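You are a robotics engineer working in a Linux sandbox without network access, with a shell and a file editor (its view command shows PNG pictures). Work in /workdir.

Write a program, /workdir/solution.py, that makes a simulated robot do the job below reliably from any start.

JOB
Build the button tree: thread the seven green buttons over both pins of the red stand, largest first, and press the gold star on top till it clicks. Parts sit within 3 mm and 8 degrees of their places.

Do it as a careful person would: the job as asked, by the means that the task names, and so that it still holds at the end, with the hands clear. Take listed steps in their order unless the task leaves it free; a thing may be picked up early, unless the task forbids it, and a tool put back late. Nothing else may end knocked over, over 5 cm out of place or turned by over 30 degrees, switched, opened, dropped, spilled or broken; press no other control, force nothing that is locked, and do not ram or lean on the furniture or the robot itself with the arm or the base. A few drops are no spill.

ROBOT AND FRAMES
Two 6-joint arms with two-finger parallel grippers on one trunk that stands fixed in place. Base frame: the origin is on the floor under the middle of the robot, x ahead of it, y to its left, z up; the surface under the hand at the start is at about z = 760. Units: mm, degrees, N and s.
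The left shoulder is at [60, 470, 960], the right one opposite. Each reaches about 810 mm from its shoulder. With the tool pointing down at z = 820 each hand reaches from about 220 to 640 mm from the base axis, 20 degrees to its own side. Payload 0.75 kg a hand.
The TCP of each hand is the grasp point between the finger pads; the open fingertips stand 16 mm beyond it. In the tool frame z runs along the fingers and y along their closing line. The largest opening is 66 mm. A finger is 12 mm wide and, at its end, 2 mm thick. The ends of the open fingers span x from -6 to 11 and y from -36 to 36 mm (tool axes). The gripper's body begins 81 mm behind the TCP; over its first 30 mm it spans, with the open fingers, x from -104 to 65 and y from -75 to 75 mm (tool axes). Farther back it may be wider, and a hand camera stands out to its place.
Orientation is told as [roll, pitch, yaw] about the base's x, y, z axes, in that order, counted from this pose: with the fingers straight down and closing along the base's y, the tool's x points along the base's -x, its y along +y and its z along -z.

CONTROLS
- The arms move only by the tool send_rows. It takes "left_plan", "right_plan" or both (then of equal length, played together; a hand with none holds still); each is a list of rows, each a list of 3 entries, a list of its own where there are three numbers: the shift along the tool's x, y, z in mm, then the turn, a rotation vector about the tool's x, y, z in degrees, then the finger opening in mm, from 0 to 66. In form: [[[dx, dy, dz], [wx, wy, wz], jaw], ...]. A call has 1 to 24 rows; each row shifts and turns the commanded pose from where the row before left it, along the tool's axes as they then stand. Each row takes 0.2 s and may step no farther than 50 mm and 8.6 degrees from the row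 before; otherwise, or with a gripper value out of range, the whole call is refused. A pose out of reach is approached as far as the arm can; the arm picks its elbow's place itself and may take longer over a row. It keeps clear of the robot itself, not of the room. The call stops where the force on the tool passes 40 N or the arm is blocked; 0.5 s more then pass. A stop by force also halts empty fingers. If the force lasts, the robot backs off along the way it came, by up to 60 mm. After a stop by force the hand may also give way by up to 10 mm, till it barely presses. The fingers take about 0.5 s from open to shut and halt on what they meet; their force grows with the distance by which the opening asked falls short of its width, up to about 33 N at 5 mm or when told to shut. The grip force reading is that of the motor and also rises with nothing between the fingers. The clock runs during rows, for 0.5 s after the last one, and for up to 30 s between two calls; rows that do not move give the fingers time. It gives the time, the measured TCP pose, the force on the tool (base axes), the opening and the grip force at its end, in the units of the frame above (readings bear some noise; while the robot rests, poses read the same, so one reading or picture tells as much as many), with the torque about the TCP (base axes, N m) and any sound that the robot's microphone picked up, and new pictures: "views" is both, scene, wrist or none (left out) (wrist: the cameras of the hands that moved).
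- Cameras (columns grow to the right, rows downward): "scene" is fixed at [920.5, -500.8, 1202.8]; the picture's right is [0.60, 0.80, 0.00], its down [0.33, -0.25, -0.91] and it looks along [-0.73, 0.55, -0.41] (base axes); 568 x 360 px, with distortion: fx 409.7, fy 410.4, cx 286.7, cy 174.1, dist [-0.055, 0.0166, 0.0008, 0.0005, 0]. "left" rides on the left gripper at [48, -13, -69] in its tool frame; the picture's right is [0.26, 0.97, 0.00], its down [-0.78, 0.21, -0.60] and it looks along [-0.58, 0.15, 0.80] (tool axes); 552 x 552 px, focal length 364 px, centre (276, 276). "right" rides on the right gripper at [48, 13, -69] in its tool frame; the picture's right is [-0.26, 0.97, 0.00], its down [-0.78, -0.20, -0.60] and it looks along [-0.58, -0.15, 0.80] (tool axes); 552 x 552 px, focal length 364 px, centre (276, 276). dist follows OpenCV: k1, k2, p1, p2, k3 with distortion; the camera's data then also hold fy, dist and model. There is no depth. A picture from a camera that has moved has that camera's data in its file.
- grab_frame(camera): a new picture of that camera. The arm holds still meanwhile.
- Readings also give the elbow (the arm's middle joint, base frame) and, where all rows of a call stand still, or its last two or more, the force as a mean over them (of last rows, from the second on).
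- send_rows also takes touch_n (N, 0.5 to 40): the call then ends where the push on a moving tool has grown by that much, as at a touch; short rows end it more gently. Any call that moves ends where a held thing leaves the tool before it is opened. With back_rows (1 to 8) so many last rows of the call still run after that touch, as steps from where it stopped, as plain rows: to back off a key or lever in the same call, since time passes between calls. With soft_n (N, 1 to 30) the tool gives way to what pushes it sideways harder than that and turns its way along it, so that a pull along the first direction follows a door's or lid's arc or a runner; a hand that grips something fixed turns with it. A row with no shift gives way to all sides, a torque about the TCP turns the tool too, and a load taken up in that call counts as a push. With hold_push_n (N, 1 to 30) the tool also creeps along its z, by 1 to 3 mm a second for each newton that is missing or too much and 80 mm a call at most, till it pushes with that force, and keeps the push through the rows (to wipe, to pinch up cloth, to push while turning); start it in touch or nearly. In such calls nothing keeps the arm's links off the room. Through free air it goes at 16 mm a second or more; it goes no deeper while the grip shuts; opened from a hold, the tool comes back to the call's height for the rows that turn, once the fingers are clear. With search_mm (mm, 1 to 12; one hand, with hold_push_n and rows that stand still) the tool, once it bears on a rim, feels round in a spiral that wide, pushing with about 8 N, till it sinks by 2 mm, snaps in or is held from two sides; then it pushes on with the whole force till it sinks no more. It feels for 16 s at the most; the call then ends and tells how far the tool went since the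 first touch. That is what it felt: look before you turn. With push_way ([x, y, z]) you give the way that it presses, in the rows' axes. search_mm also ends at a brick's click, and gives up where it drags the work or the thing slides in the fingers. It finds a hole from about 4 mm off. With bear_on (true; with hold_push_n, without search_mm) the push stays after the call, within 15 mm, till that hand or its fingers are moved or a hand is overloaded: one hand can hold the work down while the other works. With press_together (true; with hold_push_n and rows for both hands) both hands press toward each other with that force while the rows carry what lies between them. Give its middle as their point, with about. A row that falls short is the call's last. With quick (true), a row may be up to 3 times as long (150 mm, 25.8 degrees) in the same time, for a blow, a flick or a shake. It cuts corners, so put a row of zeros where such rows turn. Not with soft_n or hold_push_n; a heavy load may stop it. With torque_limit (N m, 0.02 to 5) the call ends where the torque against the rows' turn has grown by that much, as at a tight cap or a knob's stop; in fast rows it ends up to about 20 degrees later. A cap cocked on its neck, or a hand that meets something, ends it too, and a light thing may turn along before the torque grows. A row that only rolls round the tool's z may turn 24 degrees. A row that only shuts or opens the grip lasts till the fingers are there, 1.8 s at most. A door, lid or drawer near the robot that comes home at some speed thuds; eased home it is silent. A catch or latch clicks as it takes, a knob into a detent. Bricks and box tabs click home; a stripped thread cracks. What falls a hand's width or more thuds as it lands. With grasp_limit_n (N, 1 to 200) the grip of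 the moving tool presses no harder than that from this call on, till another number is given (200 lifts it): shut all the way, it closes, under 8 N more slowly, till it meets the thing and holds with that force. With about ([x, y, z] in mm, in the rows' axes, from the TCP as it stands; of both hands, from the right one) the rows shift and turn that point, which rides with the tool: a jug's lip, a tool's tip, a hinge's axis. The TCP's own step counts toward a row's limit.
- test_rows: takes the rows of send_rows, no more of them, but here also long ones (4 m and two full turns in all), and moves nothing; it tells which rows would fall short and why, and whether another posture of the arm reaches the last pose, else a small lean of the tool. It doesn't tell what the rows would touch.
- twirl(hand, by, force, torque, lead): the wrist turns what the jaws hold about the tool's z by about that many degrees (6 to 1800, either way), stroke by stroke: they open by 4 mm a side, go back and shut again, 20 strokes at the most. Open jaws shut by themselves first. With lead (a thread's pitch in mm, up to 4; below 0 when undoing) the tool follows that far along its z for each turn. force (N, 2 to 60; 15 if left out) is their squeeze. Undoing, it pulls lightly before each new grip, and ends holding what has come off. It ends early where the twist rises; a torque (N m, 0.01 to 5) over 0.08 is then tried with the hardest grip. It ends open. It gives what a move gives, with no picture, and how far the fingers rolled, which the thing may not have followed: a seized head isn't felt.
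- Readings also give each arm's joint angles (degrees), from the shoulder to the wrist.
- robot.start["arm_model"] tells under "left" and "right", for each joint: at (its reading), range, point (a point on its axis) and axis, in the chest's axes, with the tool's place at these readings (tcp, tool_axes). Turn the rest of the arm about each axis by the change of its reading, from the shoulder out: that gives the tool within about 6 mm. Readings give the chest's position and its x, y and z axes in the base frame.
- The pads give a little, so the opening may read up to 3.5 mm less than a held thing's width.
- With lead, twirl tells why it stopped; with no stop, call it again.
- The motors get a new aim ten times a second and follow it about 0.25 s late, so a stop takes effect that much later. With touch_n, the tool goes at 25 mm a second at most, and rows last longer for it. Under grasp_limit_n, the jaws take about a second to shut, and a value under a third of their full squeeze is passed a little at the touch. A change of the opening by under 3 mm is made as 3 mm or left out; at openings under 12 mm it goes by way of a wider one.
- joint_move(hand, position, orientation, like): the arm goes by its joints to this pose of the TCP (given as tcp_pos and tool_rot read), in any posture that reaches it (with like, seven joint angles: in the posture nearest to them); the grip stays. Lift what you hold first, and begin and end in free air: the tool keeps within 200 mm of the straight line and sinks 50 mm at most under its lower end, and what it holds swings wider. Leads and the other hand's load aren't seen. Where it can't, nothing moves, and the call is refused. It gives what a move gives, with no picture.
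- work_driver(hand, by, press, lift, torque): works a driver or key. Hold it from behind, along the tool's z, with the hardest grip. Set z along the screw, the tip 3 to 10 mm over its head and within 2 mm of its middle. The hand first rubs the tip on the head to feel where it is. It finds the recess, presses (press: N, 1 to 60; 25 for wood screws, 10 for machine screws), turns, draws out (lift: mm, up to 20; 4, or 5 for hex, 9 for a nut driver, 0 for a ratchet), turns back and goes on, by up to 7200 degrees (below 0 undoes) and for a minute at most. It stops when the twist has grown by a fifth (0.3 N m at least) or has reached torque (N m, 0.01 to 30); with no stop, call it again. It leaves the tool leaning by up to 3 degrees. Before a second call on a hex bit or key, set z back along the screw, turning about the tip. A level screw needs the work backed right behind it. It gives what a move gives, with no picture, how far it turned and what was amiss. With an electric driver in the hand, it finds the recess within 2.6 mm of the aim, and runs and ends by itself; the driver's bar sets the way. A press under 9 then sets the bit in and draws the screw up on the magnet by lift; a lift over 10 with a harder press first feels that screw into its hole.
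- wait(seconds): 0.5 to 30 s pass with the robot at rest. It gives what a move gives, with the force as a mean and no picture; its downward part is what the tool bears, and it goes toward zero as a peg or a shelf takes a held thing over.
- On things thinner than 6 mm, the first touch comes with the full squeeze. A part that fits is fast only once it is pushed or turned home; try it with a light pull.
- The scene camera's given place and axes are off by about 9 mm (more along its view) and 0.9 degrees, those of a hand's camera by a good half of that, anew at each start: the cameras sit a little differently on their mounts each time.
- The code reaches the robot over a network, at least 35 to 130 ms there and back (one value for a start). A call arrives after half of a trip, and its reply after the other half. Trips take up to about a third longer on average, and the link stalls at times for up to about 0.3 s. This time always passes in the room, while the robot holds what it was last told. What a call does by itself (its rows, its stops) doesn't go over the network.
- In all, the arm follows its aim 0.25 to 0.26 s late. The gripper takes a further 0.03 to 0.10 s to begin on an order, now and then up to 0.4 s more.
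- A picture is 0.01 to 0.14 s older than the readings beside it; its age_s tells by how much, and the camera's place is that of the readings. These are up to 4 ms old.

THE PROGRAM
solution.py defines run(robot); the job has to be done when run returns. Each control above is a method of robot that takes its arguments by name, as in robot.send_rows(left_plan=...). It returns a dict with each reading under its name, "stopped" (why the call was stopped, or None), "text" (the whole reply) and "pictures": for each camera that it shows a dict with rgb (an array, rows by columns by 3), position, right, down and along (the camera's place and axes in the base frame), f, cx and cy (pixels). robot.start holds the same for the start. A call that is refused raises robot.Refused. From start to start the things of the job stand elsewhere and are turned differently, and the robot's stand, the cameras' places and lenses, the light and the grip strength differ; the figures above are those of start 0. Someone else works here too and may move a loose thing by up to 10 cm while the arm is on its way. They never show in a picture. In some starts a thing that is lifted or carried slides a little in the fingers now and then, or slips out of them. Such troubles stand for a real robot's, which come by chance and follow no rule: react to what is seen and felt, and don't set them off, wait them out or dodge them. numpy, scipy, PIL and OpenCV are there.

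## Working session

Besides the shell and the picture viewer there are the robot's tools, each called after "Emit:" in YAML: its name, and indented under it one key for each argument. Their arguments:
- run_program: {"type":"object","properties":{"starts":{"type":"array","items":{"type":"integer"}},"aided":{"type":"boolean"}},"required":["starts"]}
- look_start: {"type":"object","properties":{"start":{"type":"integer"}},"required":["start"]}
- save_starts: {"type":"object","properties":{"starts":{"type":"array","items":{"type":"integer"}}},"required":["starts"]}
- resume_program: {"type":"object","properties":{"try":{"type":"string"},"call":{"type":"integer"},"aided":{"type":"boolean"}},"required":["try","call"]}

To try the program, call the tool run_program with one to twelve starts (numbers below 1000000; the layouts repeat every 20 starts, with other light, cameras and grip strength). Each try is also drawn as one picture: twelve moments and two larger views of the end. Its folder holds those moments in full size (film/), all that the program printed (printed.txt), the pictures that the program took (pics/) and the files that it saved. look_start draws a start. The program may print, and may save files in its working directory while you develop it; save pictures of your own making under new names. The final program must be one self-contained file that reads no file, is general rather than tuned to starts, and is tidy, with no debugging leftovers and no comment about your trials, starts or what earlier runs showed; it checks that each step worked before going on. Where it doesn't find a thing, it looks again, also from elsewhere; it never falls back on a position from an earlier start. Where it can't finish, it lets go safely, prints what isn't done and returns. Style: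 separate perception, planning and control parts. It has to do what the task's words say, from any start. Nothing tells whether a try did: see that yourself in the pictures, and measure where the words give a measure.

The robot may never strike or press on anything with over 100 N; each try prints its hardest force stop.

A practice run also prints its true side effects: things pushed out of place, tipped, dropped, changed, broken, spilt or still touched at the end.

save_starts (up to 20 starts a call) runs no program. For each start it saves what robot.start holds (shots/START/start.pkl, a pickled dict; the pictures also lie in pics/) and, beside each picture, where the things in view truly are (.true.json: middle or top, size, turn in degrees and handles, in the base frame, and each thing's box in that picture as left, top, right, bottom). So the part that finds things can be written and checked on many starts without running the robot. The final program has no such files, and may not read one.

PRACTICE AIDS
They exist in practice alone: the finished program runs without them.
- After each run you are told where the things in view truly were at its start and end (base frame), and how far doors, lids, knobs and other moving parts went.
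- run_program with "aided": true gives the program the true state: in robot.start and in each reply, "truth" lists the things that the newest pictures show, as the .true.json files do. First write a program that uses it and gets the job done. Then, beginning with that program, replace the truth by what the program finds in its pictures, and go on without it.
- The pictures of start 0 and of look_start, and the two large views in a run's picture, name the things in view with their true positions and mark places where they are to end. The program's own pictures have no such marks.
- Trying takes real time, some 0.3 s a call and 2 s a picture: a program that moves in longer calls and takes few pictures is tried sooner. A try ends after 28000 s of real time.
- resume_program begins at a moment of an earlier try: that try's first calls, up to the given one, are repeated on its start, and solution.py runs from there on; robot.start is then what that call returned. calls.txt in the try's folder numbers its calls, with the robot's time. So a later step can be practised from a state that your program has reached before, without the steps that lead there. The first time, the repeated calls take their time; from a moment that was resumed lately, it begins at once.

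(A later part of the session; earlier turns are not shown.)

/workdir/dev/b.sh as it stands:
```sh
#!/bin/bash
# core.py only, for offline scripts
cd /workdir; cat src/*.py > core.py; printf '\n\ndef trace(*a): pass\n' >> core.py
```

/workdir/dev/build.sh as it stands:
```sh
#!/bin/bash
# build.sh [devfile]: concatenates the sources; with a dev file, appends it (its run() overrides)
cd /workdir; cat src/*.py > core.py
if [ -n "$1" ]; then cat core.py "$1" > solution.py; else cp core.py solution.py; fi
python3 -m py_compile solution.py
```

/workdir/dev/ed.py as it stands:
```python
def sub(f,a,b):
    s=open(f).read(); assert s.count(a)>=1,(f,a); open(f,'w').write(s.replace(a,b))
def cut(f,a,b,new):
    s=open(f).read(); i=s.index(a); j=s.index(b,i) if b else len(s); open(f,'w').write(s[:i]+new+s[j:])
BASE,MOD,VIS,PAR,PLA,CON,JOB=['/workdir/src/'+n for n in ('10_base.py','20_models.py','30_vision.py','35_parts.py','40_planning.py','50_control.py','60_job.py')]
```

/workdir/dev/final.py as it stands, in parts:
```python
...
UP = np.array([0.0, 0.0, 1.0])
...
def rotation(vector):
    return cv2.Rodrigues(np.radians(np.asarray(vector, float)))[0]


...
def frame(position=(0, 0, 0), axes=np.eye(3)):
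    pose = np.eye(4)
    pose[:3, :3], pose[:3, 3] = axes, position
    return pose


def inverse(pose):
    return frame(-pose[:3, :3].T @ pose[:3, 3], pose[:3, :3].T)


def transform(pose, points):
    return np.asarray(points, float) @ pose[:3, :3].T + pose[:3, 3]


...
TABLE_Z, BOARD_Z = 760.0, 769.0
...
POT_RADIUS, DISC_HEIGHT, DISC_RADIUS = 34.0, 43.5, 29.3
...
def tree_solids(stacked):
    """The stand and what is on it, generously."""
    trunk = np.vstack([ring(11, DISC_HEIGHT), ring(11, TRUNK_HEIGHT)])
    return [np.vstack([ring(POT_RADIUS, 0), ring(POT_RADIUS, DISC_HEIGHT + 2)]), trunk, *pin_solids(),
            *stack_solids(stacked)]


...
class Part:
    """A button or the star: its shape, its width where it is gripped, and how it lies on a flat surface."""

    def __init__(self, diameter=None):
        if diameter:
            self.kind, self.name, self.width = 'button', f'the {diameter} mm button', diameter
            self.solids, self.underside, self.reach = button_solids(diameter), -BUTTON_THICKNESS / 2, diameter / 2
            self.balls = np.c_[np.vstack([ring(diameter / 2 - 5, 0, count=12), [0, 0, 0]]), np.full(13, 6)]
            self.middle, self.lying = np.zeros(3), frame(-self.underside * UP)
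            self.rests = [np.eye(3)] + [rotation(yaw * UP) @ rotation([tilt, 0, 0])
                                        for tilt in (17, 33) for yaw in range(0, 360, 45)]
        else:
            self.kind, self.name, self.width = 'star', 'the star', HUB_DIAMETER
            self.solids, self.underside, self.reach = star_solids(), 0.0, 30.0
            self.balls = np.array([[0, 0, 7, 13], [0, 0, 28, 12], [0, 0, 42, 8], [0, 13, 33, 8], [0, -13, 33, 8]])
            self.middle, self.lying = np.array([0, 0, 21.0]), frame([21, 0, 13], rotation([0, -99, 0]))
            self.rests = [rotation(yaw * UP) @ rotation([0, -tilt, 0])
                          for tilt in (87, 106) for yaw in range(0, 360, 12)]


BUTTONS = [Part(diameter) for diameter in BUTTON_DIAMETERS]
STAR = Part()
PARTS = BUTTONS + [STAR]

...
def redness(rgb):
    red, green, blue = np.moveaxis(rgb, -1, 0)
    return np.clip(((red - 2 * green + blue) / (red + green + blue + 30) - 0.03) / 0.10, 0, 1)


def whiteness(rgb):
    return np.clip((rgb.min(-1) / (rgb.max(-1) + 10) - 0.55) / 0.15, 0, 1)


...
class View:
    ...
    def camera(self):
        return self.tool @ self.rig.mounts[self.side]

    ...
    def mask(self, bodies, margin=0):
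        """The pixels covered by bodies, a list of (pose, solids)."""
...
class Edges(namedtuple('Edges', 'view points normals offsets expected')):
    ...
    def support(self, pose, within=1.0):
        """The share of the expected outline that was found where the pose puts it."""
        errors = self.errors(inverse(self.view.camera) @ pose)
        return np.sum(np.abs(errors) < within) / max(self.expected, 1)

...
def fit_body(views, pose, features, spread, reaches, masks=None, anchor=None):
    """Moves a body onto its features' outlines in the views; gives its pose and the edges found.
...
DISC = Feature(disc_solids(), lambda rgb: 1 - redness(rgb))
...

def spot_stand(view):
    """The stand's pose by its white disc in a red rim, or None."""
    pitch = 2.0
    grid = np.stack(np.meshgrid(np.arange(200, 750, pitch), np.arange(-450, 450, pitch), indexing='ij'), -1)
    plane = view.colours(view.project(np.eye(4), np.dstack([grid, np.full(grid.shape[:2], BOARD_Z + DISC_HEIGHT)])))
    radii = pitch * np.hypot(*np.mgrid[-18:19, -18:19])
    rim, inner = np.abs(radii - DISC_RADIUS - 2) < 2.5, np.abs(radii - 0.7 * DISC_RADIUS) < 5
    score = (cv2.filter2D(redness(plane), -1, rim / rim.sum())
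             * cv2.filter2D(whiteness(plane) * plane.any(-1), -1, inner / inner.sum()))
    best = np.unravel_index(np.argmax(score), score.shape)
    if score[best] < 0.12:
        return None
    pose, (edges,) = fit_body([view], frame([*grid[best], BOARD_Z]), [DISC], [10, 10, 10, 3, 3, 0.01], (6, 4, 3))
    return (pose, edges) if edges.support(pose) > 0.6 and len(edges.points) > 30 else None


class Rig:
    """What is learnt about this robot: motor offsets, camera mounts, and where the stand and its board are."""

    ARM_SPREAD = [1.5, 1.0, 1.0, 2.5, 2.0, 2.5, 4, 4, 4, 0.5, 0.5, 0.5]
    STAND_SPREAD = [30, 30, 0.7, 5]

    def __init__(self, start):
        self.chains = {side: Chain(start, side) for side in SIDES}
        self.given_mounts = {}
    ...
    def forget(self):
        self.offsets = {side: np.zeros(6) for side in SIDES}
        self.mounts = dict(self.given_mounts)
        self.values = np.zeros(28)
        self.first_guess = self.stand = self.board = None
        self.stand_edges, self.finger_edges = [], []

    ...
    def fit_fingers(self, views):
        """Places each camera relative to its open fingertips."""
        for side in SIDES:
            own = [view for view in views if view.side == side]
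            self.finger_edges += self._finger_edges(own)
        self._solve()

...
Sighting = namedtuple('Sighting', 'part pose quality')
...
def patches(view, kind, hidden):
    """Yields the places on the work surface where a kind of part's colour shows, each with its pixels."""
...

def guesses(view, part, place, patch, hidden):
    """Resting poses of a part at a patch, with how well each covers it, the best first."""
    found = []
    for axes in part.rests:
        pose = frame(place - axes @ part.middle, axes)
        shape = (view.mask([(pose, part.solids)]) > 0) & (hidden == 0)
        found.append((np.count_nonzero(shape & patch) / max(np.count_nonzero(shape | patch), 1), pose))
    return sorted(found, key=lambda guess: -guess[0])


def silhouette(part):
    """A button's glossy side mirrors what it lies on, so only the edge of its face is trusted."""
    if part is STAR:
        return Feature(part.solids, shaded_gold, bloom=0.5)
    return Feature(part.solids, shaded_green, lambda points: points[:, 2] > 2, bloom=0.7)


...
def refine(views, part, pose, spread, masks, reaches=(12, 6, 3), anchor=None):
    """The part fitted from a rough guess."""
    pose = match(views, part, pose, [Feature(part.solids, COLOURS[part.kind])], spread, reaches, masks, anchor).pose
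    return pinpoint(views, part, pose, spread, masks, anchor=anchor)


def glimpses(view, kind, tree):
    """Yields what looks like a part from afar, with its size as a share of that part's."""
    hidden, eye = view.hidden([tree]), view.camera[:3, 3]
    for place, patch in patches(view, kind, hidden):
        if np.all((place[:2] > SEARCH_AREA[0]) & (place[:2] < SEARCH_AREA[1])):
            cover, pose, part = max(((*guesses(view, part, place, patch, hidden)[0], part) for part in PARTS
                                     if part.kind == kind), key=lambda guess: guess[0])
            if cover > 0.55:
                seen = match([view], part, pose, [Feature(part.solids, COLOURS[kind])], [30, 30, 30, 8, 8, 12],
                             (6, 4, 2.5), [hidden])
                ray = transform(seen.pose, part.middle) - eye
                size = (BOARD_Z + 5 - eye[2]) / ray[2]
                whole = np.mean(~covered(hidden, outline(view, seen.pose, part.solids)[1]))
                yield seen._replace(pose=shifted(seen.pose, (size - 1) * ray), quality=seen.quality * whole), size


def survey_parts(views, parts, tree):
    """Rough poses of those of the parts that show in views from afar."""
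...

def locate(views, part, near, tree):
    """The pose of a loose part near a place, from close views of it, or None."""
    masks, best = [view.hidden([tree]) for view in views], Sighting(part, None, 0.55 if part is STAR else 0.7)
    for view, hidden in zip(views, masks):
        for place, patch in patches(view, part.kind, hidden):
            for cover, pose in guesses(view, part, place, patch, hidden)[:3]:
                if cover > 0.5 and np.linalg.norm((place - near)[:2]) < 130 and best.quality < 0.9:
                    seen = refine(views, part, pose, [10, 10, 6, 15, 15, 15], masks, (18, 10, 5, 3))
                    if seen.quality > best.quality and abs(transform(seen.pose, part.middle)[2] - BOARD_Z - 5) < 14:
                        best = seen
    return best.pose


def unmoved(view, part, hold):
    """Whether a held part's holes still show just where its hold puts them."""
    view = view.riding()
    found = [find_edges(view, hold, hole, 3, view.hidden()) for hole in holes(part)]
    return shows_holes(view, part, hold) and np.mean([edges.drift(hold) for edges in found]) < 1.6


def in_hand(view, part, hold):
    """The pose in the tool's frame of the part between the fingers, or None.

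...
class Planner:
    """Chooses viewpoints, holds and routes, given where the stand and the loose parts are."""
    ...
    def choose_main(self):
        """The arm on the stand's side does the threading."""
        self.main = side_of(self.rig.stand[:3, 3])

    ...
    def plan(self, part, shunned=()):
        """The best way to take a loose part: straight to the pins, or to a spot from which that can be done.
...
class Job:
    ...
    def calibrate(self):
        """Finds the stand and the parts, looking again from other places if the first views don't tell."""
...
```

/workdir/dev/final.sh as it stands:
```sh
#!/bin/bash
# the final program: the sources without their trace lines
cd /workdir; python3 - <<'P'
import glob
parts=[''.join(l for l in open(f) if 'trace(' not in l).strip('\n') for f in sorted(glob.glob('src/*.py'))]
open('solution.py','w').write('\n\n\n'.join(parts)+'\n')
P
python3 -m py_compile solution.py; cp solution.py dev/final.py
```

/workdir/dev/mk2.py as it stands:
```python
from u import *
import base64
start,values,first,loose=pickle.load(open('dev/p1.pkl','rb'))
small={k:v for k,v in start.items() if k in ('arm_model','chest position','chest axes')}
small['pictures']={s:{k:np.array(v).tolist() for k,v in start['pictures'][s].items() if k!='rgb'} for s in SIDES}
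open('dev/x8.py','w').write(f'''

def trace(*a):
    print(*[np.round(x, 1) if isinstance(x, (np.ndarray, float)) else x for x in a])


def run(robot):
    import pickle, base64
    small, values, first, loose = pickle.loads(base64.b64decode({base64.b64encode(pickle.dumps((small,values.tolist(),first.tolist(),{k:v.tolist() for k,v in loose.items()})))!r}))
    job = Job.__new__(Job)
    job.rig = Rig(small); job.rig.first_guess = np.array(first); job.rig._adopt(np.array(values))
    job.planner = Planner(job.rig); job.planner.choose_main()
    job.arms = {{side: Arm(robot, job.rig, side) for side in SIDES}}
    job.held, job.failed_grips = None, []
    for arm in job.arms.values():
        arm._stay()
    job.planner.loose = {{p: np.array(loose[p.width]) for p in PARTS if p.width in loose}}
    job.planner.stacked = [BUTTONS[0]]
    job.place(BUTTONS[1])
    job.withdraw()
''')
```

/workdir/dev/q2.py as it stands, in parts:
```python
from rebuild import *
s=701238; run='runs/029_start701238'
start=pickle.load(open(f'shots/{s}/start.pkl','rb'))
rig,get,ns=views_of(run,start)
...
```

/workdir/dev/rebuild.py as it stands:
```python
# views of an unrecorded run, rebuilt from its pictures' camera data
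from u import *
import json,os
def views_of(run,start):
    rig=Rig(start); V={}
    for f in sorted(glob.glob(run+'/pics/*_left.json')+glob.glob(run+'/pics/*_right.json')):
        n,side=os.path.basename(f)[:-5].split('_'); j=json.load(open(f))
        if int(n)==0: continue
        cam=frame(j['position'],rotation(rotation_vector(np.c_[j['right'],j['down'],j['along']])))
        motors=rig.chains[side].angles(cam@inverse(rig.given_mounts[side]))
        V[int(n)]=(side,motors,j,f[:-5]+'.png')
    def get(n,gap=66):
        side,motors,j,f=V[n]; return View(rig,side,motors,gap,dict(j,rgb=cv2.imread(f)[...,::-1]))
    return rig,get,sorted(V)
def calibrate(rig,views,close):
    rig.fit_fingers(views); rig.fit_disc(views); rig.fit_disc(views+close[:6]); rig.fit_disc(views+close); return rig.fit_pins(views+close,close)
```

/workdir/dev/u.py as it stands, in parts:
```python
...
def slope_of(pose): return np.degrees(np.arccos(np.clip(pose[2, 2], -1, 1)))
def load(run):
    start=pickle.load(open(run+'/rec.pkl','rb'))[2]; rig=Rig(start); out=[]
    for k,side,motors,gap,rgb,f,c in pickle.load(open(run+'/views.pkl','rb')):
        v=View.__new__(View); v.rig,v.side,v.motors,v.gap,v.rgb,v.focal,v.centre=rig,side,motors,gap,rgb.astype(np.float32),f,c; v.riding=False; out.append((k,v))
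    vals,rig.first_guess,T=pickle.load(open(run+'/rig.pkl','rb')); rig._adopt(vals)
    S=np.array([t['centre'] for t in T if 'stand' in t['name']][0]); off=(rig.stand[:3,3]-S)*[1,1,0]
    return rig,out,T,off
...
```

View /tmp/m.png

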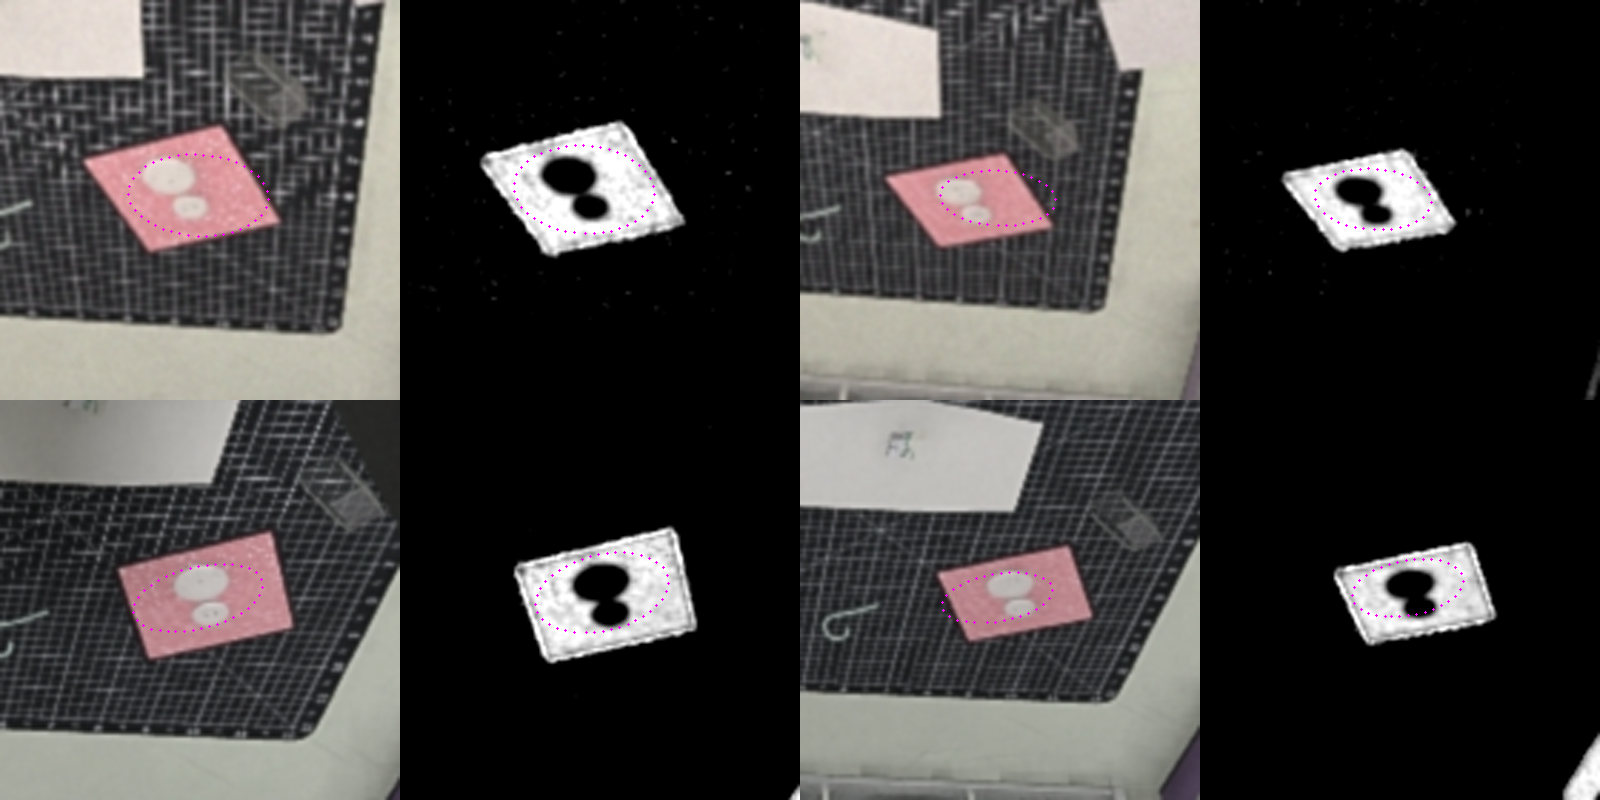

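```bash
cd /workdir && cp -r src dev/src_029 && cp dev/final.py dev/final_029.py && grep -n "def spot_stand" src/*.py && cat > dev/e50.py <<'E'
from ed import *
import glob
F=[f for f in glob.glob('/workdir/src/*.py') if 'def spot_stand' in open(f).read()][0]
cut(F,'    score = (cv2.filter2D(redness(plane)','class Rig','''    white = whiteness(plane) * (1 - redness(plane)) * plane.any(-1)
    score = cv2.filter2D(redness(plane), -1, rim / rim.sum()) * cv2.filter2D(white, -1, inner / inner.sum())
    for _ in range(3):
        best = np.unravel_index(np.argmax(score), score.shape)
        if score[best] < 0.12:
            break
        pose, (edges,) = fit_body([view], frame([*grid[best], BOARD_Z]), [DISC], [10, 10, 10, 3, 3, 0.01], (6, 4, 3))
        if edges.support(pose) > 0.6 and len(edges.points) > 30:
            return pose, edges
        score[np.linalg.norm(grid - grid[best], axis=-1) < 2 * POT_RADIUS] = 0
    return None


''')
sub(MOD,'''"""A button or the star: its shape, its width where it is gripped, and how it lies on a flat surface."""''','''"""A button or the star: its shape, its width where it is gripped, and how it may rest.

    A rest is the part's axes with the height of its middle; it is upright only after a fall.
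    """''')
cut(MOD,'            self.rests = [np.eye(3)]','        else:','''            self.rests = [(np.eye(3), 5)] + [(rotation(yaw * UP) @ rotation([tilt, 0, 0]), 5)
                                             for tilt in (17, 33) for yaw in range(0, 360, 45)]
            self.uprights = [(rotation(yaw * UP) @ rotation([tilt, 0, 0]), self.reach)
                             for tilt in (65, 90) for yaw in range(0, 360, 15)]
''')
cut(MOD,'''            self.rests = [rotation(yaw * UP) @ rotation([0, -tilt, 0])''','\n\nBUTTONS =','''            self.rests = [(rotation(yaw * UP) @ rotation([0, -tilt, 0]), 5)
                          for tilt in (87, 106) for yaw in range(0, 360, 12)]
            self.uprights = [(rotation(yaw * UP), self.middle[2]) for yaw in range(0, 180, 15)]
''')
cut(PAR,'def guesses(','def silhouette','''def guesses(view, part, rests, place, patch, hidden):
    """Resting poses of a part at a patch, its face toward the camera, with how well each covers it, the best first."""
    found, ray = [], place - view.camera[:3, 3]
    for axes, height in rests:
        if part is STAR or axes[2, 2] > 0.5 or axes[:, 2] @ ray < 0:
            pose = frame(place + ray * (BOARD_Z + height - place[2]) / ray[2] - axes @ part.middle, axes)
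            shape = (view.mask([(pose, part.solids)]) > 0) & (hidden == 0)
            found.append((np.count_nonzero(shape & patch) / max(np.count_nonzero(shape | patch), 1), pose))
    return sorted(found, key=lambda guess: -guess[0])


''')
sub(PAR,'''max(((*guesses(view, part, place, patch, hidden)[0], part) for part in PARTS
                                     if part.kind == kind), key=lambda guess: guess[0])''','''max(((*guesses(view, part, part.rests, place, patch, hidden)[0], part)
                                     for part in PARTS if part.kind == kind), key=lambda guess: guess[0])''')
cut(PAR,'def locate(','def unmoved','''def locate(views, part, near, tree):
    """The pose of a loose part near a place, from close views of it, or None; it is taken to lie if that fits."""
    masks, best = [view.hidden([tree]) for view in views], Sighting(part, None, 0.55 if part is STAR else 0.7)
    candidates = [(view, place, patch, hidden) for view, hidden in zip(views, masks)
                  for place, patch in patches(view, part.kind, hidden) if np.linalg.norm((place - near)[:2]) < 130]
    for rests in (part.rests, part.uprights):
        for view, place, patch, hidden in candidates:
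            for cover, pose in guesses(view, part, rests, place, patch, hidden)[:3]:
                if cover > 0.5 and best.quality < 0.9:
                    seen = refine(views, part, pose, [10, 10, 6, 15, 15, 15], masks, (18, 10, 5, 3))
                    if seen.quality > best.quality and is_grounded(part, seen.pose):
                        best = seen
        if best.pose is not None:
            break
    return best.pose


def is_grounded(part, pose):
    return abs(transform(pose, np.vstack(part.solids))[:, 2].min() - BOARD_Z + 1) < 15


''')
E
cd dev && python3 e50.py && cd .. && bash dev/b.sh && cat > dev/q3.py <<'E'
from rebuild import *
s=701238; run='runs/029_start701238'
start=pickle.load(open(f'shots/{s}/start.pkl','rb'))
rig,get,ns=views_of(run,start)
views=[get(n) for n in ns[:8]]; rig.fit_fingers(views)
print([spot_stand(v) is not None for v in views])
rig.forget(); i=ns.index(27); views=[get(n) for n in ns[8:i]]; close=[get(n) for n in ns[i:i+11]]
print(ns[8:i],ns[i:i+11],np.round(calibrate(rig,views,close),2),rig.stand[:3,3])
P=Planner(rig); P.choose_main(); P.loose=survey_parts(views,PARTS,(rig.stand,tree_solids(0))); P.stacked=PARTS[:3]
for p in P.stacked: del P.loose[p]
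part=BUTTONS[3]; tree=(rig.stand,tree_solids(3))
pickle.dump((start,rig.values,rig.first_guess,{p.width:v for p,v in P.loose.items() if p is not part}),open('dev/p1.pkl','wb'))
f=survey_parts([get(n) for n in (162,163,164,165,168,169,170,171)],PARTS[3:],tree); print({p.width:v[:3,3].round() for p,v in f.items()})
for a,b in ((172,173),(175,176),(192,193),(194,195),(210,211),(212,213),(229,231),(232,233),(248,249),(250,252)):
    t=time.time(); pose=locate([get(a),get(b)],part,f[part][:3,3],tree)
    if pose is None: print(a,b,None); continue
    P.loose[part]=pose; p=P.plan(part); g=pose@inverse(p.hold)
    print(a,b,pose[:3,3],pose[:3,2],round(time.time()-t,1),p.side,p.spot is not None,'z',g[:3,2],'y',g[:3,1],'rel',round(180-slope_of(p.hold)))
E
python3 dev/q3.py
```

```text
src/30_vision.py:227:def spot_stand(view):
[False, False, True, True, False, False, True, True]
[16, 17, 18, 21, 22, 24] [27, 28, 30, 33, 34, 36, 37, 39, 40, 42, 44] [0.91 0.96 0.96 0.96 0.95 0.6  0.94 0.95 0.98 0.87 0.79] [414.66  -4.69 768.07]
{40: array([ 399., -170.,  774.]), 35: array([489.,  20., 774.]), 30: array([481., 109., 774.]), 25: array([ 358., -109.,  774.]), 24: array([288.,  62., 776.])}
172 173 [ 389.97 -167.04  788.89] [-1.   -0.01 -0.  ] 2.1 right True z [ 0.35 -0.15 -0.93] y [ 0.01 -0.99  0.16] rel 70
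175 176 [ 390.11 -167.39  787.77] [-1.   -0.02  0.  ] 1.9 right True z [ 0.34 -0.12 -0.93] y [ 0.02 -0.99  0.14] rel 70
192 193 [ 390.21 -166.91  788.53] [-1.   -0.01 -0.  ] 2.0 right True z [ 0.35 -0.05 -0.94] y [ 0.01 -1.    0.06] rel 70
194 195 [ 390.07 -167.59  786.9 ] [1.   0.02 0.  ] 1.8 right True z [-0.5  -0.03 -0.87] y [-0.02  1.   -0.02] rel 60
210 211 [ 389.6  -167.15  789.43] [-1.   -0.03  0.01] 1.5 right True z [ 0.34 -0.04 -0.94] y [ 0.03 -1.    0.06] rel 70
212 213 [ 390.19 -165.98  788.58] [-1.   -0.03 -0.01] 1.3 right True z [ 0.35 -0.04 -0.94] y [ 0.03 -1.    0.05] rel 70
229 231 [ 389.62 -167.08  789.58] [-1.   -0.02 -0.  ] 1.9 right True z [ 0.34 -0.03 -0.94] y [ 0.02 -1.    0.04] rel 70
232 233 [ 390.32 -167.49  786.82] [1.   0.02 0.  ] 1.9 right True z [-0.49 -0.09 -0.86] y [-0.02  1.   -0.09] rel 60
248 249 [ 389.93 -166.95  789.28] [-1.   -0.02 -0.  ] 1.7 right True z [ 0.34 -0.03 -0.94] y [ 0.02 -1.    0.04] rel 70
250 252 [ 390.18 -167.71  787.6 ] [-1.   -0.02 -0.01] 1.6 right True z [ 0.35 -0.15 -0.92] y [ 0.02 -0.99  0.17] rel 70
```

```bash
cd /workdir && awk '$2>325 && $2<345' runs/029_start701238/calls.txt | tr '\n' ';' && sed -i 's/job.planner.stacked = \[BUTTONS\[0\]\]/job.planner.stacked = BUTTONS[:3]/; s/job.place(BUTTONS\[1\])/job.place(BUTTONS[3])/' dev/mk2.py && python3 dev/mk2.py && bash dev/build.sh dev/x8.py && bash dev/b.sh
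```

```text
143 326.2 s send_rows;144 329.4 s send_rows;145 332.1 s send_rows;146 336.1 s send_rows;147 339.5 s send_rows;148 341.3 s send_rows;149 343.3 s send_rows;
```

Emit:
resume_program:
  try: "029_start701238"
  call: 140
  aided: false

```text
start 701238: the program ran to its end; ended at 440 s after 71 calls; force stops 0; side effects: none; picture: runs/031_start701238/film.png
truly, at the start (base frame, mm): jumbo button middle [493.0, -260.0, 771.0], turned -45.0 degrees; jumbo button middle [430.0, 252.0, 774.0], turned -134.0 degrees; jumbo button middle [463.0, -117.0, 774.0], turned -161.0 degrees; jumbo button middle [300.0, -270.0, 774.0], turned 61.0 degrees; jumbo button middle [495.0, 24.0, 770.0], turned -76.0 degrees; jumbo button middle [485.0, 114.0, 772.0], turned -86.0 degrees; jumbo button middle [361.0, -105.0, 774.0], turned 6.0 degrees; star topper middle [295.0, 43.0, 779.0], turned 17.0 degrees; tree stand middle [415.0, 0.0, 842.0], turned -90.0 degrees; button tree board middle [375.0, 0.0, 769.0], turned -90.0 degrees; paper top hat middle [631.0, 1.0, 764.0], turned -3.0 degrees; foam square sheet middle [589.0, 180.0, 763.0], turned -73.0 degrees; white card scrap middle [645.0, 1.0, 762.0], its own corners [[615.0, 64.0, 762.0], [610.0, -63.0, 762.0], [683.0, -62.0, 762.0], [681.0, 65.0, 762.0]], 100% lying open; clear tape runner cap middle [678.0, 119.0, 768.0], turned 46.0 degrees; grid mat middle [702.0, 0.0, 761.0], turned -90.0 degrees
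truly, at the end (base frame, mm): jumbo button middle [415.0, 0.0, 840.0], turned 90.0 degrees; jumbo button middle [415.0, 0.0, 850.0], turned 90.0 degrees; jumbo button middle [415.0, 0.0, 860.0], turned 90.0 degrees; jumbo button middle [415.0, 0.0, 870.0], turned -87.0 degrees; jumbo button middle [495.0, 24.0, 770.0], turned -76.0 degrees; jumbo button middle [485.0, 114.0, 772.0], turned -86.0 degrees; jumbo button middle [361.0, -105.0, 774.0], turned 6.0 degrees; star topper middle [295.0, 43.0, 779.0], turned 17.0 degrees; snow stamp middle [535.0, -520.0, 773.0], turned -88.0 degrees; joy stamp middle [590.0, -495.0, 773.0], turned -85.0 degrees; noel stamp middle [585.0, -560.0, 773.0], turned -98.0 degrees; red card front middle [595.0, 615.0, 760.0], turned -87.0 degrees
search 40 [40, 35, 30, 25, 24]
pick 40 right relay 1.0 [-1.2  0.3 -1.  -0.   0.1  0.9]
  reach [ 2.  -1.4  0.9  0.1 -0.2 -0.1]
  grip 39.2
  hold [-0.8 -0.3 -0.5 -0.1 -0.1  0.5]
  hold [ 0.   0.  -0.   0.   0.3 -0. ]
pick 40 right direct 1.0 [-0.7 -1.4  1.6  0.6  0.3  0.3]
  reach [-0.5 -0.  -1.3 -0.2  0.  -0.3]
  grip 38.9
  hold [-0.4  0.1  0.4 -0.  -0.4 -0.6]
  pins [-0.5  0.2 -0.  -0.  -0.   0.3]
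  trimmed [1.9 2.3 2. ]
  dip 0 [ 2.4  4.1  1.7  0.2 -0.1 -0.3] [ -7.3 -11.2   6.3]
  pins [-0.3 -0.9 -0.   0.  -0.  -0.4]
  trimmed [-0.  -0.3  0.5]
  dip 0 [ 0.5  0.  -4.2 -0.5  0.6 -0.1] [-2.9 -2.4  2.5]
  pins [ 0.1  0.1  0.  -0.  -0.  -0.1]
  trimmed [1.9 0.2 2.5]
  dip 2 [3.  2.8 0.9 0.1 0.5 0.1] [-7.6 -8.4  8.8]
  pins [-0.   0.1  0.  -0.  -0.  -0.2]
  trimmed [ 0.7 -1.3 -2.2]
  dip 3 [-1.8 -3.8 -9.5 -0.5  1.9 -0.3] [-4.2 -5.6  0.2]
  down [-0.8  0.2  2.3] [-0.7 -1.1  2.5]
  seated 0.8 [-0.8 -0.9 -0.3] 1.2
```

```bash
cd /workdir && cp dev/final_029.py solution.py; cat dev/x3.py | head -60; ls runs/021_start71014; grep -h -i "star\|press" runs/021_start71014/printed.txt | head
```

```text
import sys; sys.path.insert(0,'/workdir/dev'); import rec as _rec, ck as _ck
np.set_printoptions(precision=1,suppress=True,linewidth=200)
_R=[None]
def trace(*a):
    with open('trace.txt','a') as f: print(_R[0].n if _R[0] else '',*[round(float(x),2) if isinstance(x,float) else x for x in a],file=f)
_run=run
_place=Job.place
def _p(job,part):
    _ck.save(job,PARTS,'ck_%d.pkl'%_R[0].n,_R[0].start); return _place(job,part)
Job.place=_p
def run(robot):
    _R[0]=_rec.Recorder(robot); _run(_R[0])
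calls.txt
ck_100.pkl
ck_120.pkl
ck_140.pkl
ck_158.pkl
ck_176.pkl
ck_22.pkl
ck_55.pkl
ck_83.pkl
film
film.png
pics
printed.txt
rec.pkl
set.pkl
solution.py
trace.txt
Done: the seven buttons are threaded and the star has clicked home.
```

```bash
cd /workdir && cat dev/rec.py | head -40; python3 - <<'E'
import pickle,glob,sys
sys.path[:0]=['/workdir','/workdir/dev']
for run in sorted(glob.glob('runs/021_*')):
    r=pickle.load(open(run+'/rec.pkl','rb'))
    log=r[0]
    if run.endswith('71014'): print(type(r),[type(x) for x in r], type(log[0]), log[0].keys() if isinstance(log[0],dict) else [type(x) for x in log[0]])
E
```

```text
import pickle,cv2,numpy as np,time
class Recorder:
    def __init__(s,robot):
        s.r=robot; s.start=robot.start; s.Refused=robot.Refused; s.f=open('rec.pkl','wb'); pickle.dump(('start',{},robot.start),s.f); s.n=0
    def __getattr__(s,name):
        def call(**k):
            s.n+=1
            try: r=getattr(s.r,name)(**k)
            except s.Refused as e:
                pickle.dump((name,k,str(e)),s.f); s.f.flush(); raise
            pickle.dump((name,k,r),s.f); s.f.flush(); return r
        return call
def load(run):
    out=[]
    with open(run+'/rec.pkl','rb') as f:
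        while True:
            try: out.append(pickle.load(f))
            except EOFError: return out
class End(BaseException): pass
class Replayer:
    class Refused(Exception): pass
    def __init__(s,run): s.log=load(run); s.start=s.log[0][2]; s.n=0
    def __getattr__(s,name):
        def call(**k):
            s.n+=1
            if s.n>=len(s.log): raise End()
            n,kk,r=s.log[s.n]
            if n!=name or set(kk)!=set(k): print('DIVERGED at',s.n,n,name,set(kk),set(k)); raise End()
            if isinstance(r,str): raise s.Refused(r)
            return r
        return call
<class 'tuple'> [<class 'str'>, <class 'dict'>, <class 'dict'>] <class 'str'> [<class 'str'>]
```

```bash
cd /workdir && cat > dev/s1.py <<'E'
import sys,glob; sys.path[:0]=['/workdir','/workdir/dev']
import rec
for run in sorted(glob.glob('runs/021_*')):
    L=rec.load(run); out=[]
    for n,(name,k,r) in enumerate(L):
        if isinstance(r,dict) and r.get('truth') and r.get('pictures'):
            st=[t for t in r['truth'] if 'star top' in t['name']]; sd=[t for t in r['truth'] if 'tree stand' in t['name']]
            if sd: sy=sd[0]['yaw']
            if st and st[0]['centre'][2]>900:
                t=st[0]; out.append(f"{n}:z{t['centre'][2]:.0f} {((t['yaw']-sy+90)%180-90):+.0f} t{t['tilt']}")
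    print(run[9:],' | '.join(out))
E
timeout 500 python3 dev/s1.py
```

```text
start101017 211:z953 +0 t3 | 218:z932 +1 t0 | 229:z931 +1 t0
start111018 220:z962 +0 t1 | 226:z932 +3 t0 | 240:z931 +3 t0
start121019 194:z964 -1 t2 | 199:z932 +1 t0 | 212:z931 +1 t0
start131020 184:z962 +1 t1 | 189:z932 +1 t0 | 200:z931 +1 t0
start141026 168:z961 +0 t2 | 175:z932 +2 t0 | 188:z931 +2 t0
start31010 226:z960 -1 t1 | 233:z932 +1 t0 | 243:z931 +1 t0
start41011 180:z962 +8 t1 | 187:z932 +3 t0 | 196:z931 +3 t0
start51012 191:z963 +0 t1 | 198:z932 +0 t0 | 210:z931 +0 t0
start61013 213:z963 +3 t1 | 218:z932 +2 t0 | 230:z931 +2 t0
start71014 201:z966 +1 t0 | 207:z932 -1 t0 | 219:z931 -2 t0
start81015 206:z969 +1 t1 | 212:z932 +1 t0 | 224:z931 +1 t0
start91016 194:z961 +4 t1 | 203:z932 +5 t0 | 215:z931 +5 t0
```

```bash
cd /workdir && python3 - <<'E'
import sys; sys.path[:0]=['/workdir','/workdir/dev']
import rec
L=rec.load('runs/021_start91016')
for n in range(194,205):
    name,k,r=L[n]; side='right' if 'right_plan' in k else 'left'
    print(n,side,k[side+'_plan'][-1][2],r[side+'_tcp_pos'],r[side+'_tool_rot'],r[side+'_finger_gap'])
E
cat > solution.py <<'E'
import numpy as np
from scipy.spatial.transform import Rotation as R
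def run(robot):
    r = robot.start
    def up(r): return (R.from_euler('xyz', r['right_tool_rot'], degrees=True).as_matrix() @ np.diag([-1., 1, -1])).T @ [0, 0, 1]
    def show(tag, r):
        print(tag, r['right_tool_rot'], r['right_ft_torque'], r['stopped'], [(t['name'][:10], t['centre'], t['yaw'], t['tilt']) for t in r['truth'] if 'star top' in t['name'] or 'tree stand' in t['name']])
    for k in range(5):
        r = robot.send_rows(right_plan=[[[0, 0, 0], (2 * up(r)).tolist(), 0]] * 2 + [[[0, 0, 0], [0, 0, 0], 0]], about=[2.6, 0, 9], views='both')
        show(f'twist {4 * k + 4}', r)
    r = robot.send_rows(right_plan=[[[0, 0, 0], [0, 0, 0], 38]] * 4, views='both'); show('open', r)
    r = robot.send_rows(right_plan=[[[0, 0, -25], [0, 0, 0], 38]] * 2, views='both'); show('back', r)
E
```

```text
194 right 0.0 [456.8, -100.9, 948.1] [12.3, -79.7, 9.3] 24.5
195 right 0.0 [459.1, -104.1, 938.6] [12.6, -79.9, 8.7] 24.5
196 right 0.0 [458.8, -104.6, 931.7] [12.0, -80.0, 8.8] 24.5
197 right 0.0 [458.7, -104.7, 931.5] [11.9, -80.0, 8.9] 24.5
198 right 0.0 [458.5, -104.7, 931.3] [11.8, -80.0, 9.1] 24.5
199 right 0.0 [457.5, -103.6, 931.0] [13.7, -79.9, 7.2] 24.5
200 right 0.0 [457.6, -103.5, 931.1] [13.8, -79.9, 7.1] 24.5
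201 right 0.0 [457.6, -103.2, 919.5] [9.7, -79.5, 11.3] 24.5
202 right 38.0 [457.4, -103.9, 916.1] [8.3, -79.0, 12.5] 38.4
203 right 38.0 [408.9, -123.5, 929.9] [9.7, -79.3, 11.2] 38.4
204 right 22.0 [465.9, -101.5, 979.7] [-0.9, -8.3, -2.1] 22.3
```

Emit:
resume_program:
  try: "021_start91016"
  call: 201
  aided: true

```text
start 91016: the program ran to its end; ended at 451 s after 7 calls; force stops 0; side effects: none; picture: runs/032_start91016/film.png
truly, at the start (base frame, mm): jumbo button middle [368.0, -98.0, 774.0], turned 176.0 degrees; jumbo button middle [440.0, 164.0, 774.0], turned 153.0 degrees; jumbo button middle [316.0, 212.0, 772.0], turned -27.0 degrees; jumbo button middle [339.0, -338.0, 774.0], turned -58.0 degrees; jumbo button middle [466.0, -203.0, 774.0], turned -165.0 degrees; jumbo button middle [450.0, -282.0, 774.0], turned 48.0 degrees; jumbo button middle [339.0, 96.0, 774.0], turned 110.0 degrees; star topper middle [401.0, -359.0, 779.0], turned -91.0 degrees; tree stand middle [465.0, -100.0, 842.0], turned -90.0 degrees; button tree board middle [425.0, -100.0, 769.0], turned -90.0 degrees; foam square sheet middle [639.0, 80.0, 763.0], turned -73.0 degrees
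truly, at the end (base frame, mm): jumbo button middle [466.0, -100.0, 840.0], turned -77.0 degrees; jumbo button middle [466.0, -100.0, 850.0], turned 103.0 degrees; jumbo button middle [466.0, -100.0, 860.0], turned -77.0 degrees; jumbo button middle [466.0, -100.0, 870.0], turned 103.0 degrees; jumbo button middle [466.0, -100.0, 880.0], turned 103.0 degrees; jumbo button middle [466.0, -100.0, 890.0], turned -77.0 degrees; jumbo button middle [466.0, -100.0, 900.0], turned 103.0 degrees; star topper middle [467.0, -100.0, 932.0], turned 109.0 degrees; tree stand middle [467.0, -100.0, 842.0], turned -77.0 degrees; button tree board middle [425.0, -100.0, 769.0], turned -90.0 degrees; paper top hat middle [681.0, -98.0, 764.0], turned -3.0 degrees; white card scrap middle [695.0, -99.0, 762.0], its own corners [[665.0, -35.0, 762.0], [660.0, -163.0, 762.0], [733.0, -162.0, 762.0], [731.0, -35.0, 762.0]], 100% lying open; foam square sheet middle [639.0, 80.0, 763.0], turned -73.0 degrees; grid mat middle [752.0, -100.0, 761.0], turned -90.0 degrees; clear tape runner cap middle [728.0, 19.0, 768.0], turned 46.0 degrees; large snowman button middle [793.0, -25.0, 764.0], turned -154.0 degrees
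twist 4 [9.4, -79.9, 15.4] [-0.11, -0.12, -0.11] None [('star toppe', [466.0, -98.0, 932.0], 98.0, 1), ('tree stand', [466.0, -100.0, 842.0], -88.0, 1)]
twist 8 [9.3, -80.0, 19.4] [0.06, -0.1, -0.24] None [('star toppe', [467.0, -98.0, 932.0], 102.0, 1), ('tree stand', [466.0, -100.0, 842.0], -86.0, 1)]
twist 12 [10.3, -80.0, 22.5] [-0.04, 0.03, -0.18] None [('star toppe', [467.0, -98.0, 932.0], 106.0, 1), ('tree stand', [467.0, -100.0, 842.0], -82.0, 1)]
twist 16 [9.9, -80.0, 26.7] [0.02, -0.03, -0.23] None [('star toppe', [467.0, -98.0, 932.0], 110.0, 1), ('tree stand', [467.0, -100.0, 842.0], -78.0, 0)]
twist 20 [7.0, -79.7, 30.5] [0.14, -0.13, -0.17] None [('star toppe', [467.0, -98.0, 932.0], 111.0, 1), ('tree stand', [467.0, -99.0, 842.0], -77.0, 1)]
open [4.5, -79.3, 33.2] [0.13, -0.05, 0.01] None [('star toppe', [467.0, -100.0, 932.0], 109.0, 0), ('tree stand', [467.0, -100.0, 842.0], -77.0, 0)]
back [2.3, -78.4, 35.6] [-0.17, 0.07, 0.06] None [('star toppe', [467.0, -100.0, 932.0], 109.0, 0), ('tree stand', [467.0, -100.0, 842.0], -77.0, 0)]
```

```bash
cd /workdir && bash dev/final.sh && bash dev/b.sh && md5sum solution.py && wc -l solution.py && awk 'length>120' solution.py; grep -c "trace\|truth\|pickle\|open(" solution.py; python3 -m pyflakes solution.py 2>&1 | head; diff dev/final_029.py solution.py | head -150
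```

```text
b7ea46d5fedf58c062c22a45a6838201  solution.py
1733 solution.py
0
python3.13: No module named pyflakes
187c187,190
<     """A button or the star: its shape, its width where it is gripped, and how it lies on a flat surface."""
---
>     """A button or the star: its shape, its width where it is gripped, and how it may rest.
> 
>     A rest is the part's axes with the height of its middle; it is upright only after a fall.
>     """
195,196c198,201
<             self.rests = [np.eye(3)] + [rotation(yaw * UP) @ rotation([tilt, 0, 0])
<                                         for tilt in (17, 33) for yaw in range(0, 360, 45)]
---
>             self.rests = [(np.eye(3), 5)] + [(rotation(yaw * UP) @ rotation([tilt, 0, 0]), 5)
>                                              for tilt in (17, 33) for yaw in range(0, 360, 45)]
>             self.uprights = [(rotation(yaw * UP) @ rotation([tilt, 0, 0]), self.reach)
>                              for tilt in (65, 90) for yaw in range(0, 360, 15)]
202c207
<             self.rests = [rotation(yaw * UP) @ rotation([0, -tilt, 0])
---
>             self.rests = [(rotation(yaw * UP) @ rotation([0, -tilt, 0]), 5)
203a209
>             self.uprights = [(rotation(yaw * UP), self.middle[2]) for yaw in range(0, 180, 15)]
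516,522c522,532
<     score = (cv2.filter2D(redness(plane), -1, rim / rim.sum())
<              * cv2.filter2D(whiteness(plane) * plane.any(-1), -1, inner / inner.sum()))
<     best = np.unravel_index(np.argmax(score), score.shape)
<     if score[best] < 0.12:
<         return None
<     pose, (edges,) = fit_body([view], frame([*grid[best], BOARD_Z]), [DISC], [10, 10, 10, 3, 3, 0.01], (6, 4, 3))
<     return (pose, edges) if edges.support(pose) > 0.6 and len(edges.points) > 30 else None
---
>     white = whiteness(plane) * (1 - redness(plane)) * plane.any(-1)
>     score = cv2.filter2D(redness(plane), -1, rim / rim.sum()) * cv2.filter2D(white, -1, inner / inner.sum())
>     for _ in range(3):
>         best = np.unravel_index(np.argmax(score), score.shape)
>         if score[best] < 0.12:
>             break
>         pose, (edges,) = fit_body([view], frame([*grid[best], BOARD_Z]), [DISC], [10, 10, 10, 3, 3, 0.01], (6, 4, 3))
>         if edges.support(pose) > 0.6 and len(edges.points) > 30:
>             return pose, edges
>         score[np.linalg.norm(grid - grid[best], axis=-1) < 2 * POT_RADIUS] = 0
>     return None
654,660c664,671
< def guesses(view, part, place, patch, hidden):
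<     """Resting poses of a part at a patch, with how well each covers it, the best first."""
<     found = []
<     for axes in part.rests:
<         pose = frame(place - axes @ part.middle, axes)
<         shape = (view.mask([(pose, part.solids)]) > 0) & (hidden == 0)
<         found.append((np.count_nonzero(shape & patch) / max(np.count_nonzero(shape | patch), 1), pose))
---
> def guesses(view, part, rests, place, patch, hidden):
>     """Resting poses of a part at a patch, its face toward the camera, with how well each covers it, the best first."""
>     found, ray = [], place - view.camera[:3, 3]
>     for axes, height in rests:
>         if part is STAR or axes[2, 2] > 0.5 or axes[:, 2] @ ray < 0:
>             pose = frame(place + ray * (BOARD_Z + height - place[2]) / ray[2] - axes @ part.middle, axes)
>             shape = (view.mask([(pose, part.solids)]) > 0) & (hidden == 0)
>             found.append((np.count_nonzero(shape & patch) / max(np.count_nonzero(shape | patch), 1), pose))
748,749c759,760
<             cover, pose, part = max(((*guesses(view, part, place, patch, hidden)[0], part) for part in PARTS
<                                      if part.kind == kind), key=lambda guess: guess[0])
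---
>             cover, pose, part = max(((*guesses(view, part, part.rests, place, patch, hidden)[0], part)
>                                      for part in PARTS if part.kind == kind), key=lambda guess: guess[0])
773c784
<     """The pose of a loose part near a place, from close views of it, or None."""
---
>     """The pose of a loose part near a place, from close views of it, or None; it is taken to lie if that fits."""
775,778c786,791
<     for view, hidden in zip(views, masks):
<         for place, patch in patches(view, part.kind, hidden):
<             for cover, pose in guesses(view, part, place, patch, hidden)[:3]:
<                 if cover > 0.5 and np.linalg.norm((place - near)[:2]) < 130 and best.quality < 0.9:
---
>     candidates = [(view, place, patch, hidden) for view, hidden in zip(views, masks)
>                   for place, patch in patches(view, part.kind, hidden) if np.linalg.norm((place - near)[:2]) < 130]
>     for rests in (part.rests, part.uprights):
>         for view, place, patch, hidden in candidates:
>             for cover, pose in guesses(view, part, rests, place, patch, hidden)[:3]:
>                 if cover > 0.5 and best.quality < 0.9:
780c793
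<                     if seen.quality > best.quality and abs(transform(seen.pose, part.middle)[2] - BOARD_Z - 5) < 14:
---
>                     if seen.quality > best.quality and is_grounded(part, seen.pose):
781a795,796
>         if best.pose is not None:
>             break
782a798,801
> 
> 
> def is_grounded(part, pose):
>     return abs(transform(pose, np.vstack(part.solids))[:, 2].min() - BOARD_Z + 1) < 15
```

```bash
cd /workdir && md5sum solution.py dev/final.py && wc -l solution.py && python -c "import ast;ast.parse(open('solution.py').read());print('ok')" && ls | head -80
```

```text
b7ea46d5fedf58c062c22a45a6838201  solution.py
b7ea46d5fedf58c062c22a45a6838201  dev/final.py
1733 solution.py
ok
__pycache__
core.py
dev
pics
runs
shots
solution.py
src
start0
tab.py
```

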